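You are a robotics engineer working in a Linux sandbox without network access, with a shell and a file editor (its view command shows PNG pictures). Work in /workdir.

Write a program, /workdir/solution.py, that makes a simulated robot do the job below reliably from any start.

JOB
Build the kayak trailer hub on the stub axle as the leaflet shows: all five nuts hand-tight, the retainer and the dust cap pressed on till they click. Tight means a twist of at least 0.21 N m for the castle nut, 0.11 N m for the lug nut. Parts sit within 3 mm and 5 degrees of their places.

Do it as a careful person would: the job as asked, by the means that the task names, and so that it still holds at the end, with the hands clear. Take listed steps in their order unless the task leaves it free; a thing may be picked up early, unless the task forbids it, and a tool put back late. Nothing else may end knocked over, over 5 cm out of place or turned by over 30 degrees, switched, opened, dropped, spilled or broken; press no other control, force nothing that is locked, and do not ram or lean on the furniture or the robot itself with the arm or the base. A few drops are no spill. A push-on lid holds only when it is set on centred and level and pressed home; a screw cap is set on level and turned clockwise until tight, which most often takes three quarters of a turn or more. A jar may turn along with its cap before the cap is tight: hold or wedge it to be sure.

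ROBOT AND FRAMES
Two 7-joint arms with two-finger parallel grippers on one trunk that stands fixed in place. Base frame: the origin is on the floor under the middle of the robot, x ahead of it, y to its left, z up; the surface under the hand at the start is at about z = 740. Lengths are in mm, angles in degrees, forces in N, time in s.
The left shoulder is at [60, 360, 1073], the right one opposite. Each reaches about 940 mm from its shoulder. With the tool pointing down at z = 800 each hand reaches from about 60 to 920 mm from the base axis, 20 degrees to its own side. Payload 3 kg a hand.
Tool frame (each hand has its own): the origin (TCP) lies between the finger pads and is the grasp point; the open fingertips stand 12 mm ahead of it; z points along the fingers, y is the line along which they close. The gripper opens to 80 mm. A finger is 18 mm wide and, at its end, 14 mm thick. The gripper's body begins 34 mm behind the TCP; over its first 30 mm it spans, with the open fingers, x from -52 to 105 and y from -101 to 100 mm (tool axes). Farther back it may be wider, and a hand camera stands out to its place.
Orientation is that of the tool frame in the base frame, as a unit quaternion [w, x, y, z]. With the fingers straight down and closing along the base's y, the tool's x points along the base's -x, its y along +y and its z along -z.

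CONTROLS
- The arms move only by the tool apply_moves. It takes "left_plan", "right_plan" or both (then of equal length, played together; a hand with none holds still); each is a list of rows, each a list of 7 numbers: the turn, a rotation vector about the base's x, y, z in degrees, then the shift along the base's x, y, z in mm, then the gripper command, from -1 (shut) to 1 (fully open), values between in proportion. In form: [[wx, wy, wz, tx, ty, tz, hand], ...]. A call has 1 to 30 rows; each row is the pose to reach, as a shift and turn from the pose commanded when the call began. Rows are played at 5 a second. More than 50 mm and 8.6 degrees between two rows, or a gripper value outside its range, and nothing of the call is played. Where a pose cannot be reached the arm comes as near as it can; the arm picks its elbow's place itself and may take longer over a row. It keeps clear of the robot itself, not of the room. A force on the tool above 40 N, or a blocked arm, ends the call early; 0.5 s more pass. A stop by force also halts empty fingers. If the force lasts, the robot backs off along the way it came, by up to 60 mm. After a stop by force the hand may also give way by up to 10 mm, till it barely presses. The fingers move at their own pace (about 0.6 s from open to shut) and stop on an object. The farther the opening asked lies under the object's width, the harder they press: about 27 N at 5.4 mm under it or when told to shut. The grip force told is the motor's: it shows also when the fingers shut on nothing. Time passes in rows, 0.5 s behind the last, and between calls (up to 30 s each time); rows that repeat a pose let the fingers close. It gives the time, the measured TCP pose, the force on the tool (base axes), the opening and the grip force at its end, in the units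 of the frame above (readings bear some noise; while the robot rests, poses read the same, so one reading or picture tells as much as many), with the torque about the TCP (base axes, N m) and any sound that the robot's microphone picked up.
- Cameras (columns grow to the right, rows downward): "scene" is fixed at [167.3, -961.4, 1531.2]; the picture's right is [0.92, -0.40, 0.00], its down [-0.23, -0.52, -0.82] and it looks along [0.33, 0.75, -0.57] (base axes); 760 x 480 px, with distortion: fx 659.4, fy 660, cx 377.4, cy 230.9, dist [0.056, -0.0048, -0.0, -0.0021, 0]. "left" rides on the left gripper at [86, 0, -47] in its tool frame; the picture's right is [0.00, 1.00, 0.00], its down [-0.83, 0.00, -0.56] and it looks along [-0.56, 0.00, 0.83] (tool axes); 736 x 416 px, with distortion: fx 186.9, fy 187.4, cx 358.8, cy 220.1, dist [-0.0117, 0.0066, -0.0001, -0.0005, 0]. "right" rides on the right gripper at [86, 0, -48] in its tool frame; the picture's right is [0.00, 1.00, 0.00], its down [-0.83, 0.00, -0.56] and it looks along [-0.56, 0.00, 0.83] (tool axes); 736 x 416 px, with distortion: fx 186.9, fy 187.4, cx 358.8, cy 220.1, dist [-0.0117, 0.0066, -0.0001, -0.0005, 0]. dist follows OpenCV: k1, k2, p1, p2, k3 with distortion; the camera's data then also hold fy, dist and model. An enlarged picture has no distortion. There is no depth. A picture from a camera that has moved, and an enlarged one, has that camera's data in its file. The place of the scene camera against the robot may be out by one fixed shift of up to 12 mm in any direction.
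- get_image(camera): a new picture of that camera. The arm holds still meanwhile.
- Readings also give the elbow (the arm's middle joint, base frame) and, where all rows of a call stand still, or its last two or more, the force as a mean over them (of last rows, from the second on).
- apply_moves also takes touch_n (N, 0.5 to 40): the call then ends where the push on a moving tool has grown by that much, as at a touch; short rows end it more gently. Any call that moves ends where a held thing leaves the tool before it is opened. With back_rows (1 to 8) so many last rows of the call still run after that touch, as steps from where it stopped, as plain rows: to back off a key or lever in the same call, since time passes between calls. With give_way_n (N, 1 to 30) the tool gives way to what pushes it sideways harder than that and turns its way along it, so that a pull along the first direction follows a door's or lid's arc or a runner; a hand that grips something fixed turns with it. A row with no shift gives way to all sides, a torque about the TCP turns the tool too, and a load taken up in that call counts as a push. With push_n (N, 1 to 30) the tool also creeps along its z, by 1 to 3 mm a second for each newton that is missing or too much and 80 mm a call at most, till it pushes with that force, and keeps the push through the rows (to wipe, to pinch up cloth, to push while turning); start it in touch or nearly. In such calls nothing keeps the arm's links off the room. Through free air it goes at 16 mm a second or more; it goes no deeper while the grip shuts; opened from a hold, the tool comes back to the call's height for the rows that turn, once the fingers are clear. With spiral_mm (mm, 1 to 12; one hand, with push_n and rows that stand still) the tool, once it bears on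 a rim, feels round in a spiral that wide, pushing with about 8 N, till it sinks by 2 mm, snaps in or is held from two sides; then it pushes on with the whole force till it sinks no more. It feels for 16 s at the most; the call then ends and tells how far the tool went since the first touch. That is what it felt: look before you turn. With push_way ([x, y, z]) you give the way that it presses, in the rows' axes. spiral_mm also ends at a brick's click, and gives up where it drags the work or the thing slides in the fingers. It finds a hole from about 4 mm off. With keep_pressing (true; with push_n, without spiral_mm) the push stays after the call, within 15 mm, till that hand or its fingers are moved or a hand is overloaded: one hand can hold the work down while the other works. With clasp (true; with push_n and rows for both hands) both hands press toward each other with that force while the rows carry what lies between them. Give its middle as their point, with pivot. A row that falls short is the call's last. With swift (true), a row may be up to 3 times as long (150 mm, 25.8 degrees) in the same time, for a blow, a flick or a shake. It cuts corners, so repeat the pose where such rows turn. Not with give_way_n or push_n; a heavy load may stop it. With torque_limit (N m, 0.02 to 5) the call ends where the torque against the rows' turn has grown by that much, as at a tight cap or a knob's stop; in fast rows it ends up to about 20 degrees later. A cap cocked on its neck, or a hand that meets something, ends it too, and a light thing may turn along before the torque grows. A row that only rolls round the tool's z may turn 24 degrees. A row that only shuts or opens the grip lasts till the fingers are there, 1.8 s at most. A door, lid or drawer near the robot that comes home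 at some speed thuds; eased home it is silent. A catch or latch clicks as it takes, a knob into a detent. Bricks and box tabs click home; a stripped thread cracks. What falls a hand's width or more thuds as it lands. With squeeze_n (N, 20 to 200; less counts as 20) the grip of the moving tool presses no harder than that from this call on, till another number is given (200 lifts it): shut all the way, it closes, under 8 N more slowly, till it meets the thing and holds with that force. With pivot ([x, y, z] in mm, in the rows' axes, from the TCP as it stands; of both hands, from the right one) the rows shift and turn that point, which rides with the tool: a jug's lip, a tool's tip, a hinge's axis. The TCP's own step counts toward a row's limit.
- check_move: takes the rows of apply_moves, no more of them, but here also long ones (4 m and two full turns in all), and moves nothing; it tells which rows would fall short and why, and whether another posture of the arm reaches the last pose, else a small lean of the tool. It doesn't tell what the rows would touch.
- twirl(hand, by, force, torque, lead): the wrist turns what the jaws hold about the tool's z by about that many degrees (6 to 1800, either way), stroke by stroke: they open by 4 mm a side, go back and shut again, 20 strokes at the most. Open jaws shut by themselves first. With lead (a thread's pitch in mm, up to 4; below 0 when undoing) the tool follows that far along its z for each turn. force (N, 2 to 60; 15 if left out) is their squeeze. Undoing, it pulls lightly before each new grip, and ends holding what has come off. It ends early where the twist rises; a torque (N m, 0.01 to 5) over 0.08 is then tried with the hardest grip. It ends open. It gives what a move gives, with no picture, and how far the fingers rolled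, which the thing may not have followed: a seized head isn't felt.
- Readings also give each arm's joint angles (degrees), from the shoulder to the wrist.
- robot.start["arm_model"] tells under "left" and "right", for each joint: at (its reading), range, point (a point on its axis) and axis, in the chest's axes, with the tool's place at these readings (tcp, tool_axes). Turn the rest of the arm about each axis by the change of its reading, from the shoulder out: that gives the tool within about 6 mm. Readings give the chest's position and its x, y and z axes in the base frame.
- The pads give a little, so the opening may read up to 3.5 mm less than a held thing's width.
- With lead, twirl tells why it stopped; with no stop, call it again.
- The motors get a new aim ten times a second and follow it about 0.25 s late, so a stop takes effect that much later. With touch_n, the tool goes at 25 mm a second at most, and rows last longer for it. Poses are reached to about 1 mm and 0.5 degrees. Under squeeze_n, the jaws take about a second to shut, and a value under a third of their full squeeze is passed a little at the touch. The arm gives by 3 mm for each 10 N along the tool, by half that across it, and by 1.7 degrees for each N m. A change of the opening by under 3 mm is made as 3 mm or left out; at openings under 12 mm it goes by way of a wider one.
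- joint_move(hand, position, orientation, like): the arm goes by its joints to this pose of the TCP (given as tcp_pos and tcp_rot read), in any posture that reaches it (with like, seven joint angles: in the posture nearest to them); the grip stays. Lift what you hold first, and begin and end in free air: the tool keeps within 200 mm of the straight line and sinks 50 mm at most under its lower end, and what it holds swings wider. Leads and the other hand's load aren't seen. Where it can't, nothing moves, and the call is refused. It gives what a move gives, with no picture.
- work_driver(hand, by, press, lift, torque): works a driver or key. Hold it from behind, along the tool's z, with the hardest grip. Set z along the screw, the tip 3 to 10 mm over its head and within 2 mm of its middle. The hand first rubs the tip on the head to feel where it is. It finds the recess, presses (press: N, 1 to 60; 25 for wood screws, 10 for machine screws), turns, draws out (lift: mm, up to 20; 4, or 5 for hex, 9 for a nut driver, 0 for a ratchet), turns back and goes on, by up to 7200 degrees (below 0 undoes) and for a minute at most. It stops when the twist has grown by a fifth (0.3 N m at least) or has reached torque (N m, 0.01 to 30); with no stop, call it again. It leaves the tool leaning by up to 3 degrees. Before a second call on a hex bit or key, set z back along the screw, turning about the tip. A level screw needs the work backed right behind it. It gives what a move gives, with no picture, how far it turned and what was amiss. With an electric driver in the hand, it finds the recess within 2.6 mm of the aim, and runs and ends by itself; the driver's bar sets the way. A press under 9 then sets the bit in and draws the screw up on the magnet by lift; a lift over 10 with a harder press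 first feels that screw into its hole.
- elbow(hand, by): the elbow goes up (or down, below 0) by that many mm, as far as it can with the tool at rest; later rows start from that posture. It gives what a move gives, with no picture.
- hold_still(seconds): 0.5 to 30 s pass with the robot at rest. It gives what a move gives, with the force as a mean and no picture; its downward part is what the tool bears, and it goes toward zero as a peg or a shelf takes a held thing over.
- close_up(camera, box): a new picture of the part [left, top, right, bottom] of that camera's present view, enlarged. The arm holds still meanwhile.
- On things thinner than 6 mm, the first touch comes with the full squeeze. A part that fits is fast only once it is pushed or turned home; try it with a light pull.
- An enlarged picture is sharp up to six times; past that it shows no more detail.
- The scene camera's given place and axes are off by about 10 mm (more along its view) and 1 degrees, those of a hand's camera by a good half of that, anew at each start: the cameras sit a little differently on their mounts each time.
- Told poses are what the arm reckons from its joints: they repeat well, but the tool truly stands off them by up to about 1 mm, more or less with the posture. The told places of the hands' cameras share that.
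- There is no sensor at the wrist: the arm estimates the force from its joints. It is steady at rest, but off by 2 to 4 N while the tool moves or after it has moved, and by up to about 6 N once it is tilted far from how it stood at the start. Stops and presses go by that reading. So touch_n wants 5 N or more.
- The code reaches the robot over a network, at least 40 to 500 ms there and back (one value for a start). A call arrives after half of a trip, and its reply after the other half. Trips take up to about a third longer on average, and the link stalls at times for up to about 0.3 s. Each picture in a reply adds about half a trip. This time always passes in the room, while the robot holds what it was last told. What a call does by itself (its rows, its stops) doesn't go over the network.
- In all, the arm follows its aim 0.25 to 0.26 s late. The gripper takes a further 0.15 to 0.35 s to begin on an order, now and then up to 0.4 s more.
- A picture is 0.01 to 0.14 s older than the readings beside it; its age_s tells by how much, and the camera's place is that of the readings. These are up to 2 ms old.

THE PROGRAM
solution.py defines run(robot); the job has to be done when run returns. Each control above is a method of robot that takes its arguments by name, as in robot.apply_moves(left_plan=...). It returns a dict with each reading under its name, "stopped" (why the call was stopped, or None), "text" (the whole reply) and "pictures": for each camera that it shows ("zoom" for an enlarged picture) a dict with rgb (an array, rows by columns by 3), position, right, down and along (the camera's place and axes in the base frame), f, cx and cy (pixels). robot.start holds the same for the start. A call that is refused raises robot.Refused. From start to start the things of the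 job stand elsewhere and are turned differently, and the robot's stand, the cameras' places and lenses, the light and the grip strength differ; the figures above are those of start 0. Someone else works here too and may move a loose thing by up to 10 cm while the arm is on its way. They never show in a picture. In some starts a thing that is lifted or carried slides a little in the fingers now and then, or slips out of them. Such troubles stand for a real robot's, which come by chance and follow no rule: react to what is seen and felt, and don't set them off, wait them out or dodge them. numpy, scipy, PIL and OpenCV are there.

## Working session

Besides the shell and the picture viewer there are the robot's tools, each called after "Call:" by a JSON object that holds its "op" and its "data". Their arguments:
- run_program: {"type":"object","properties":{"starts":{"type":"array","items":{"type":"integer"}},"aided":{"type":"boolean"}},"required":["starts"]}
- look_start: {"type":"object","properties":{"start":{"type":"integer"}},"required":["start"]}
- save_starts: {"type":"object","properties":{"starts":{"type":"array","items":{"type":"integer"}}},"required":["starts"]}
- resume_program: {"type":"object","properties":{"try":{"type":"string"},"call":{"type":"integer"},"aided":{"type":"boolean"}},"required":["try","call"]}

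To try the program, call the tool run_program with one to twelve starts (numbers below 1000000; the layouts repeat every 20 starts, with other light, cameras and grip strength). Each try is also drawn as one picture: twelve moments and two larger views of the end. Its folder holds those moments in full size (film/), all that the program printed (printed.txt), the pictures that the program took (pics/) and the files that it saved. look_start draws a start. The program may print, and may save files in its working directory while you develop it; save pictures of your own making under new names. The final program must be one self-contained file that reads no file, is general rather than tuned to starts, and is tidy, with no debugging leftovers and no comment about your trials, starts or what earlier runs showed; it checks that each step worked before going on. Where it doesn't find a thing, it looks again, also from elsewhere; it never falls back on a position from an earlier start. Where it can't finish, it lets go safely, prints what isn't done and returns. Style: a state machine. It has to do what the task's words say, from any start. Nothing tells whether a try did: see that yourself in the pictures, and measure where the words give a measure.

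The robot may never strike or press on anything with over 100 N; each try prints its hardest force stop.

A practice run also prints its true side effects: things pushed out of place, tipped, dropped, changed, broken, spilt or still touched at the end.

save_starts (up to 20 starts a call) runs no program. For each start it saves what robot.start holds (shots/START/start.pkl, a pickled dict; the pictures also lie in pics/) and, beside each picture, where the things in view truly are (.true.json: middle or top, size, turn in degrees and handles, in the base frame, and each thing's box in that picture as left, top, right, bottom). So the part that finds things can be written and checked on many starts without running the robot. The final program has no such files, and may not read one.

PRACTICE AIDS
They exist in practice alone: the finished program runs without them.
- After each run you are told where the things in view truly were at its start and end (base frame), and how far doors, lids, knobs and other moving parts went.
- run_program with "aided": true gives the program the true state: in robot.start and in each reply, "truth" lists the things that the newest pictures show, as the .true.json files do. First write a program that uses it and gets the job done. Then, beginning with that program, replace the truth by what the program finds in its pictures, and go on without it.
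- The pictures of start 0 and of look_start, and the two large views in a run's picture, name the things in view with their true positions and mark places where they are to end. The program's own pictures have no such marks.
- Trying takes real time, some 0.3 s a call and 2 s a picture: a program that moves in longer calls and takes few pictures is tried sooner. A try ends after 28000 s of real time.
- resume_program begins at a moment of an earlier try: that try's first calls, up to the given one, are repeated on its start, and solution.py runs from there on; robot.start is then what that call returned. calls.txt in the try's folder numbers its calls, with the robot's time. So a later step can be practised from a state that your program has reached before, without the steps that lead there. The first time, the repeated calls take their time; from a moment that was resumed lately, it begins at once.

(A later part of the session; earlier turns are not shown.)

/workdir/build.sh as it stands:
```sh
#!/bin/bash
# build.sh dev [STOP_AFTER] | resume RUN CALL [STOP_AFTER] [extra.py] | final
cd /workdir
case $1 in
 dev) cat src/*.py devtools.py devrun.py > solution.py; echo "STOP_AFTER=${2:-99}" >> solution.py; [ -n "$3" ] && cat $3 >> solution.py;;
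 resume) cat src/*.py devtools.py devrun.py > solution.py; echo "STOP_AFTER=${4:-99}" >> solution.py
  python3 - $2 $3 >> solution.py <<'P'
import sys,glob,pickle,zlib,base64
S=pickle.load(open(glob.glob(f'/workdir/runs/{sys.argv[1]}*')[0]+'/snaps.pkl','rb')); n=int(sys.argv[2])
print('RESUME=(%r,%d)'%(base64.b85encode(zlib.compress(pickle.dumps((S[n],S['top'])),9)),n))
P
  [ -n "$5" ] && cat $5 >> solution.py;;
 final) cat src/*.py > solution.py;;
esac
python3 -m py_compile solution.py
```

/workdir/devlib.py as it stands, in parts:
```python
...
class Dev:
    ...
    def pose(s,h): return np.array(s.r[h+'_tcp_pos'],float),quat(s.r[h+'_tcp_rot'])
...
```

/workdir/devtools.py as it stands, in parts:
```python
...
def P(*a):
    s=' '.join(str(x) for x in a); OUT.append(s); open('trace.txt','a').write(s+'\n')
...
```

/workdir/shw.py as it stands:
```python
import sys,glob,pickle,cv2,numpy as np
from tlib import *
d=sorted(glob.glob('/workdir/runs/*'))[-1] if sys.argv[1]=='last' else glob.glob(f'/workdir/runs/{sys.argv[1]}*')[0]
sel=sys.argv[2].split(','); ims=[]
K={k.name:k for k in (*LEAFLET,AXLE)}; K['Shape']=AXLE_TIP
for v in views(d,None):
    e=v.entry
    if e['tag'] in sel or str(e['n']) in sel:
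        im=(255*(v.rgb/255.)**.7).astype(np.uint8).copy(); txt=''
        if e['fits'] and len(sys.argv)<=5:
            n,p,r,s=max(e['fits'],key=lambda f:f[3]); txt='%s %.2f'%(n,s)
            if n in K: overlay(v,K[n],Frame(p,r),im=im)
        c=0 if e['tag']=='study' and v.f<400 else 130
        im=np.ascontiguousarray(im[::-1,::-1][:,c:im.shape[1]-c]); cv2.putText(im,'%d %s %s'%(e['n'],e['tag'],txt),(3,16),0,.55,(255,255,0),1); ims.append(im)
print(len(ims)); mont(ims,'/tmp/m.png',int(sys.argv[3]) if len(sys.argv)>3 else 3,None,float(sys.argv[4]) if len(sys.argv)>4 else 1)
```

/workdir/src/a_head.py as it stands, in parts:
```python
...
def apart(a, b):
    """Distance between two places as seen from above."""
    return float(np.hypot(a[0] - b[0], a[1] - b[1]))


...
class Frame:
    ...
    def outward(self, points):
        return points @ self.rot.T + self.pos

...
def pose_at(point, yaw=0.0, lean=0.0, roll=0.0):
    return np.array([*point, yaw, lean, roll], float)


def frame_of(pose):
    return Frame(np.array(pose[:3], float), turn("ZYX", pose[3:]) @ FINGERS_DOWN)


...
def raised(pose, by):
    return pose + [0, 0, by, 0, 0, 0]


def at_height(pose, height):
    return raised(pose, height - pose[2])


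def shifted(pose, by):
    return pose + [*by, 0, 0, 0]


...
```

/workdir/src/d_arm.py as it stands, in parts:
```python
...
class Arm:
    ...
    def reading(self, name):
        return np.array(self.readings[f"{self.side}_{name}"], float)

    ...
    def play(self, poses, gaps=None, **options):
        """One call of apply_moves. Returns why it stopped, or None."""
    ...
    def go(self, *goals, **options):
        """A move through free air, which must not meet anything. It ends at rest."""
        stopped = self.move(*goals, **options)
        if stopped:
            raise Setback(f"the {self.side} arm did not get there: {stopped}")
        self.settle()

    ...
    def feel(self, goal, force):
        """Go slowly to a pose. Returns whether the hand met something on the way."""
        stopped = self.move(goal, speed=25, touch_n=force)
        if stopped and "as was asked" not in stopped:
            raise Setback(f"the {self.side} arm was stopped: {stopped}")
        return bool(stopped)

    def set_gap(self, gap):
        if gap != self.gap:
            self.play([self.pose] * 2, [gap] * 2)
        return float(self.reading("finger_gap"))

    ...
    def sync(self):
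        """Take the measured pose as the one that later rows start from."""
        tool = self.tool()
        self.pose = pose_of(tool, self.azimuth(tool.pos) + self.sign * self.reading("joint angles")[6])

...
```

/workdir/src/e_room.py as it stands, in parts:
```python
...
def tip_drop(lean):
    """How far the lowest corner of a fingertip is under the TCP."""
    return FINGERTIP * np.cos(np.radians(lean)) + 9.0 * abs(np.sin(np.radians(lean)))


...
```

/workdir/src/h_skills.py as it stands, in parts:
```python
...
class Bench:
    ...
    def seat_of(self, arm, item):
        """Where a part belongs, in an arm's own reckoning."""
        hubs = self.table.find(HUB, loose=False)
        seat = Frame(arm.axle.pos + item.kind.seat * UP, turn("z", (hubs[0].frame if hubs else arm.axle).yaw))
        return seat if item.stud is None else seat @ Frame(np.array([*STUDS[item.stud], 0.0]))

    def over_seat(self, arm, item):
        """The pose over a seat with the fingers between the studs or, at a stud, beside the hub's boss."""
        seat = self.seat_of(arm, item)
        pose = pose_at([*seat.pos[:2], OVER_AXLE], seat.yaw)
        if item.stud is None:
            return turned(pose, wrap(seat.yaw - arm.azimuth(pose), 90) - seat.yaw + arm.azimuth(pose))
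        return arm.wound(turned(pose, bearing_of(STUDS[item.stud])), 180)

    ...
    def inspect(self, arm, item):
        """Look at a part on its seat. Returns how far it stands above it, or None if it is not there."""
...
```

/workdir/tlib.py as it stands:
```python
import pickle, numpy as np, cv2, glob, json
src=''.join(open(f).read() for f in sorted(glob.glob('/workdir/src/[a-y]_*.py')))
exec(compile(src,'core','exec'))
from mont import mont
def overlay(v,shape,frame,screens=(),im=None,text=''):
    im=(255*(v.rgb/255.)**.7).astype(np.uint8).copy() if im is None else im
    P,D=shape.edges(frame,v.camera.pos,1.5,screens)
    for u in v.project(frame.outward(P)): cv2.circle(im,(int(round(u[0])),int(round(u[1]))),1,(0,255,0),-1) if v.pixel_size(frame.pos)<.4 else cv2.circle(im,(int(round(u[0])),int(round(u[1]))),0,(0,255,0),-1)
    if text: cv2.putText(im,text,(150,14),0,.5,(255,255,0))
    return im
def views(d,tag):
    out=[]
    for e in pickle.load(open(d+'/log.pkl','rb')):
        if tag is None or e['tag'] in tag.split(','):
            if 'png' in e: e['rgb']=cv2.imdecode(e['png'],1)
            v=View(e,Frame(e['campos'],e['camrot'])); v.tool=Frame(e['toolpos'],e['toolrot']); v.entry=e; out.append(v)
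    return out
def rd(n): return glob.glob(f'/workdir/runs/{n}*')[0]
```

Call:
{"op": "resume_program", "data": {"try": "025_start0", "call": 381, "aided": true}}

```text
start 0: the program ran to its end; ended at 485 s after 75 calls; force stops 0; side effects: none; picture: runs/027_start0/film.png
truly, at the start (base frame, mm): grease seal middle [546.0, 26.0, 744.0], turned 7.0 degrees; taper bearing middle [715.0, 290.0, 748.0], turned 172.0 degrees; taper bearing middle [516.0, -139.0, 747.0], turned -81.0 degrees; alloy wheel hub middle [727.0, 133.0, 786.0], turned -176.0 degrees; spindle washer middle [788.0, -14.0, 760.0], turned -75.0 degrees; castle nut middle [607.0, -116.0, 749.0], turned 156.0 degrees; blue nut retainer middle [568.0, -327.0, 746.0], turned -53.0 degrees; lug nut middle [545.0, 162.0, 749.0], turned -27.0 degrees; lug nut middle [650.0, 409.0, 749.0], turned -144.0 degrees; lug nut middle [566.0, -250.0, 749.0], turned 76.0 degrees; lug nut middle [645.0, -245.0, 749.0], turned -25.0 degrees; dust cap middle [461.0, 14.0, 756.0], turned 127.0 degrees
truly, at the end (base frame, mm): taper bearing middle [651.0, 0.0, 852.0], turned -109.0 degrees; alloy wheel hub middle [651.0, 0.0, 818.0], turned -178.0 degrees; spindle washer middle [771.0, 329.0, 742.0], turned -48.0 degrees; castle nut middle [607.0, -116.0, 749.0], turned 156.0 degrees; blue nut retainer middle [568.0, -327.0, 746.0], turned -53.0 degrees; lug nut middle [545.0, 162.0, 749.0], turned -27.0 degrees; lug nut middle [650.0, 409.0, 749.0], turned -144.0 degrees; lug nut middle [566.0, -250.0, 749.0], turned 76.0 degrees; lug nut middle [645.0, -245.0, 749.0], turned -25.0 degrees; dust cap middle [461.0, 14.0, 756.0], turned 127.0 degrees; washer stand middle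 [788.0, -14.0, 752.0], turned -75.0 degrees; leaflet middle [946.0, 18.0, 873.0], turned -90.0 degrees
step 3 calls 456 real 67 cpu 1
```

```bash
cd /workdir && cut -c1-220 runs/027*/trace.txt; python3 shw.py last bore,hub 3 1 raw
```

```text
   fit 0 EXPERIMENT hub [650.19  -0.74 770.83] tilt 0.8 yaw 2.3 score 0.69
[ 0.82865318 -0.08290899]
repeat [ 0.02 -0.25 -0.7 ]
repeat [ 0.32 -0.05  0.5 ]
repeat [-0.58  0.55  0.1 ]
repeat [ 0.52 -0.35 -0.4 ]
repeat [-0.38  0.05  0.2 ]
gripped [('taper bea', [650.0, 0.0, 852.0], -109.0, 180), ('alloy whe', [651.0, 0.0, 818.0], -178.0, 1)] [650.1  -0.  856.8] [ 0.2  0.2 -0.5]
turned [('taper bea', [650.0, 0.0, 852.0], -109.0, 180), ('alloy whe', [651.0, 0.0, 818.0], -153.0, 1)] [650.   -0.1 856.8] [ 0.8  0.7 -1.6]
circ 0 [('taper bea', [651.0, 0.0, 852.0], -109.0, 179), ('alloy whe', [651.0, 0.0, 818.0], -178.0, 2)] [651.  -0. 857.] [-6.2 -2.3  1. ]
circ 45 [('taper bea', [651.0, 0.0, 852.0], -109.0, 179), ('alloy whe', [651.0, 0.0, 818.0], -178.0, 2)] [650.9   0.3 857. ] [-4.7 -4.6  1.1]
circ 90 [('taper bea', [651.0, 0.0, 852.0], -109.0, 179), ('alloy whe', [651.0, 0.0, 818.0], -178.0, 1)] [650.6   0.5 857. ] [-0.9 -4.5  0.2]
circ 135 [('taper bea', [651.0, 0.0, 852.0], -109.0, 179), ('alloy whe', [650.0, 0.0, 818.0], -178.0, 0)] [649.2   0.1 856.9] [ 1.6 -2.2 -0.3]
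circ 180 [('taper bea', [651.0, 0.0, 852.0], -109.0, 179), ('alloy whe', [650.0, 0.0, 818.0], -178.0, 0)] [648.8  -0.2 856.9] [ 2.1  0.2 -0.3]
circ 225 [('taper bea', [651.0, 0.0, 852.0], -109.0, 179), ('alloy whe', [650.0, 0.0, 818.0], -178.0, 0)] [648.6  -0.6 856.9] [ 1.4  2.2 -0.5]
circ 270 [('taper bea', [651.0, 0.0, 852.0], -109.0, 179), ('alloy whe', [650.0, -1.0, 818.0], -178.0, 0)] [649.2  -1.1 856.9] [-0.5  3.4  0. ]
circ 315 [('taper bea', [651.0, 0.0, 852.0], -109.0, 179), ('alloy whe', [651.0, -1.0, 818.0], -178.0, 1)] [650.5  -0.9 857. ] [-3.5  1.5  0.7]
lift 3 [('taper bea', [651.0, 0.0, 852.0], -109.0, 179), ('alloy whe', [651.0, 0.0, 818.0], -178.0, 1)] [649.8  -0.2 857.4] [-0.2  0.7 -7.3]
lift 5 [('taper bea', [651.0, 0.0, 852.0], -109.0, 179), ('alloy whe', [651.0, 0.0, 820.0], -178.0, 1)] [650.   -0.3 859.6] [-0.3  1.2 -7.1]
lift 8 [('taper bea', [651.0, 0.0, 852.0], -109.0, 179), ('alloy whe', [651.0, 0.0, 823.0], -178.0, 1)] [649.9  -0.4 862.1] [-0.9  1.  -7.4]
down [('taper bea', [651.0, 0.0, 852.0], -109.0, 179), ('alloy whe', [651.0, 0.0, 818.0], -178.0, 1)] [650.1  -0.3 856.7] [ 0.4 -0.8 -2.9]
open [('taper bea', [651.0, 0.0, 852.0], -109.0, 179), ('alloy whe', [651.0, 0.0, 818.0], -178.0, 1)] [650.1  -0.3 856.8] [ 0.6 -0.6  0.7]
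3
```

View /tmp/m.png

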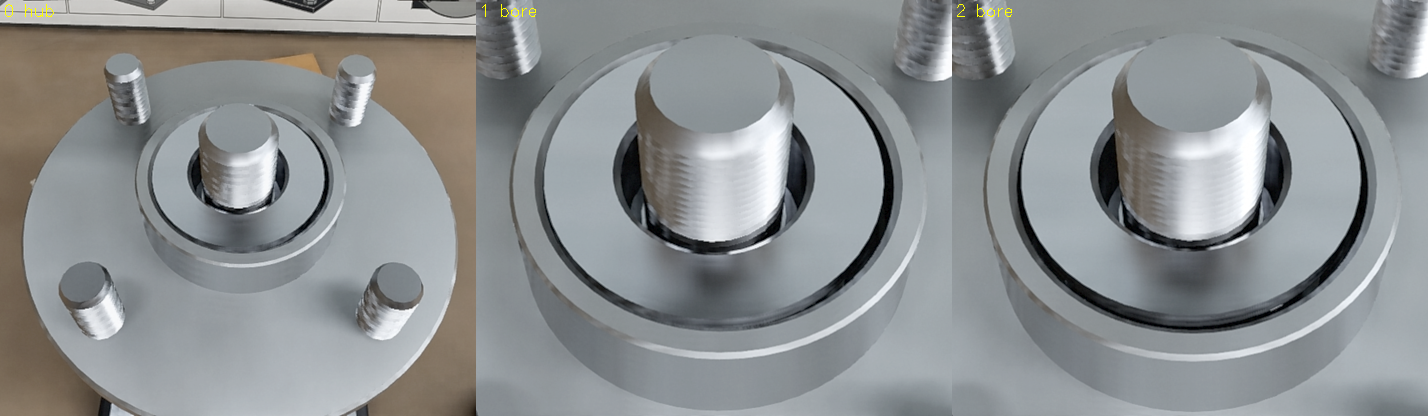

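```bash
cd /workdir
cat > /tmp/e1.py <<'E'
def EXPERIMENT(b):
    B=b.bench; a=B.arms[1]; it=b.mounted
    def tr(tag):
        a.robot.get_image(camera='right'); P(tag,[(t['name'][:9],t['centre'],t['yaw'],t['tilt'],t['foot_top_z']) for t in a.robot.truth if apart(t['centre'],a.axle.pos)<6 and t['centre'][2]>820],a.reading('tcp_pos'),a.reading('wrist_force'))
    over=B.over_seat(a,it); a.go(over); a.sync()
    a.set_gap(23); g=at_height(over,874); a.go(g); a.sync(); a.go(g)
    for k in range(14):
        a.play([raised(a.pose,-.6)]*3); P(a.pose[2].round(2),a.reading('tcp_pos'),a.reading('wrist_force'))
    tr('pressed'); a.go(over)
    seat=B.seat_of(a,it); B.inspect(a,it)
    # finger corners
    a.set_gap(22); p=pose_at([*seat.pos[:2],880],over[3],30); ax=frame_of(p); c=ax.outward(np.array([-9.,0,12])); c2=ax.outward(np.array([9.,0,12])); c=c if c[2]<c2[2] else c2
    p=shifted(p,[*(seat.pos[:2]-c[:2]),0]); a.go(raised(p,30),p); a.sync(); a.go(p); a.feel(raised(p,-8),6)
    for k in range(12):
        a.play([raised(a.pose,-1.2)]*3); P('corner z %.2f'%(a.reading('tcp_pos')[2]-tip_drop(30)),a.reading('tcp_pos'),a.reading('wrist_force'))
        if a.reading('wrist_force')[2]>12: break
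    tr('corner'); a.go(raised(a.pose,50)); B.inspect(a,it)
E
./build.sh resume 025 381 99 /tmp/e1.py
```

```text
(no output)
```

Call:
{"op": "resume_program", "data": {"try": "025_start0", "call": 381, "aided": true}}

```text
start 0: the program ran to its end; ended at 475 s after 49 calls; force stops 0; side effects: none; picture: runs/028_start0/film.png
truly, at the start (base frame, mm): grease seal middle [546.0, 26.0, 744.0], turned 7.0 degrees; taper bearing middle [715.0, 290.0, 748.0], turned 172.0 degrees; taper bearing middle [516.0, -139.0, 747.0], turned -81.0 degrees; alloy wheel hub middle [727.0, 133.0, 786.0], turned -176.0 degrees; spindle washer middle [788.0, -14.0, 760.0], turned -75.0 degrees; castle nut middle [607.0, -116.0, 749.0], turned 156.0 degrees; blue nut retainer middle [568.0, -327.0, 746.0], turned -53.0 degrees; lug nut middle [545.0, 162.0, 749.0], turned -27.0 degrees; lug nut middle [650.0, 409.0, 749.0], turned -144.0 degrees; lug nut middle [566.0, -250.0, 749.0], turned 76.0 degrees; lug nut middle [645.0, -245.0, 749.0], turned -25.0 degrees; dust cap middle [461.0, 14.0, 756.0], turned 127.0 degrees
truly, at the end (base frame, mm): taper bearing middle [650.0, 0.0, 850.0], turned -109.0 degrees; alloy wheel hub middle [651.0, -1.0, 818.0], turned -178.0 degrees; spindle washer middle [771.0, 329.0, 742.0], turned -48.0 degrees; castle nut middle [607.0, -116.0, 749.0], turned 156.0 degrees; blue nut retainer middle [568.0, -327.0, 746.0], turned -53.0 degrees; lug nut middle [545.0, 162.0, 749.0], turned -27.0 degrees; lug nut middle [650.0, 409.0, 749.0], turned -144.0 degrees; lug nut middle [566.0, -250.0, 749.0], turned 76.0 degrees; lug nut middle [645.0, -245.0, 749.0], turned -25.0 degrees; dust cap middle [461.0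, 14.0, 756.0], turned 127.0 degrees; washer stand middle [788.0, -14.0, 752.0], turned -75.0 degrees; leaflet middle [946.0, 18.0, 873.0], turned -90.0 degrees
step 3 calls 430 real 46 cpu 2
```

```bash
cd /workdir && cut -c1-220 runs/028*/trace.txt
```

```text
873.4 [650.4   0.2 872.8] [-0.1  0.5  0.4]
872.8 [650.4   0.2 872.9] [-0.1  0.6  0.5]
872.2 [650.4   0.4 871.9] [0.2 0.8 0.4]
871.6 [650.3   0.4 871.9] [0.1 0.7 0.4]
871.0 [650.3   0.4 871.7] [0.  0.7 2.5]
870.4 [650.3   0.4 871.7] [0.  0.7 2.7]
869.8 [650.3   0.4 871.1] [0.3 0.3 3.9]
869.2 [650.3   0.4 871.1] [-0.5 -0.3  5.5]
868.6 [650.3   0.4 871.1] [-0.6 -0.1  5.4]
868.0 [650.3   0.4 871. ] [-1.3 -0.6  7.3]
867.4 [650.4   0.5 870.6] [-1.5 -1.   7.9]
866.8 [650.4   0.5 870.6] [-1.6 -0.8  8. ]
866.2 [650.3   0.5 870.6] [-0.3  0.9  8.1]
865.6 [650.3   0.5 870.6] [-1.   0.5  9.9]
pressed [('taper bea', [650.0, 0.0, 851.0], -109.0, 179, [843.0, 859.0])] [650.3   0.5 870.6] [-1.   0.5  9.9]
   fit 0 sight_hub hub [651.26  -1.05 770.58] tilt 0.1 yaw 2.4 score 0.58
   fit 1 inspect outer bearing [649.95  -0.34 843.9 ] tilt 0.4 yaw 2.3 score 0.76
   inspect outer bearing high 9.15 off [-0.13 -0.09]
      TRUE taper bearing [650.0, 0.0, 851.0] yaw -109.0 tilt 179 [843.0, 859.0]
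      TRUE alloy wheel hub [651.0, -1.0, 818.0] yaw -178.0 tilt 1 [770.0, 865.0]
corner z 858.21 [647.9  -0.8 873.1] [0.5 0.1 4.6]
corner z 858.21 [647.9  -0.8 873.1] [-0.1 -0.3  6.6]
corner z 858.11 [648.   -0.8 873. ] [-0.6 -0.9  8.4]
corner z 858.01 [648.2  -0.7 872.9] [-2.5 -1.8 12.8]
corner [('taper bea', [651.0, 0.0, 850.0], -109.0, 179, [843.0, 858.0])] [648.2  -0.7 872.9] [-2.5 -1.8 12.8]
   fit 2 sight_hub hub [651.17  -0.94 770.63] tilt 0.1 yaw 2.3 score 0.55
   fit 3 inspect outer bearing [649.83  -0.33 843.73] tilt 0.5 yaw 2.3 score 0.75
   inspect outer bearing high 8.98 off [-0.25 -0.08]
      TRUE taper bearing [650.0, 0.0, 850.0] yaw -109.0 tilt 179 [843.0, 858.0]
      TRUE alloy wheel hub [651.0, -1.0, 818.0] yaw -178.0 tilt 1 [770.0, 865.0]
```

```bash
cd /workdir && ls && cat build.sh && wc -l src/*
```

```text
__pycache__
ba.py
build.sh
devlib.py
devrun.py
devtools.py
exp.py
expl.py
finger.pkl
fingerfit.py
mont.py
pics
prof.py
runs
shots
shw.py
solution.py
src
start0
tlib.py
#!/bin/bash
# build.sh dev [STOP_AFTER] | resume RUN CALL [STOP_AFTER] [extra.py] | final
cd /workdir
case $1 in
 dev) cat src/*.py devtools.py devrun.py > solution.py; echo "STOP_AFTER=${2:-99}" >> solution.py; [ -n "$3" ] && cat $3 >> solution.py;;
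 resume) cat src/*.py devtools.py devrun.py > solution.py; echo "STOP_AFTER=${4:-99}" >> solution.py
  python3 - $2 $3 >> solution.py <<'P'
import sys,glob,pickle,zlib,base64
S=pickle.load(open(glob.glob(f'/workdir/runs/{sys.argv[1]}*')[0]+'/snaps.pkl','rb')); n=int(sys.argv[2])
print('RESUME=(%r,%d)'%(base64.b85encode(zlib.compress(pickle.dumps((S[n],S['top'])),9)),n))
P
  [ -n "$5" ] && cat $5 >> solution.py;;
 final) cat src/*.py > solution.py;;
esac
python3 -m py_compile solution.py
  120 src/a_head.py
  180 src/b_shapes.py
  128 src/c_vision.py
  191 src/d_arm.py
   77 src/e_room.py
  153 src/f_survey.py
  165 src/g_plan.py
  326 src/h_skills.py
  166 src/z_main.py
 1506 total
```

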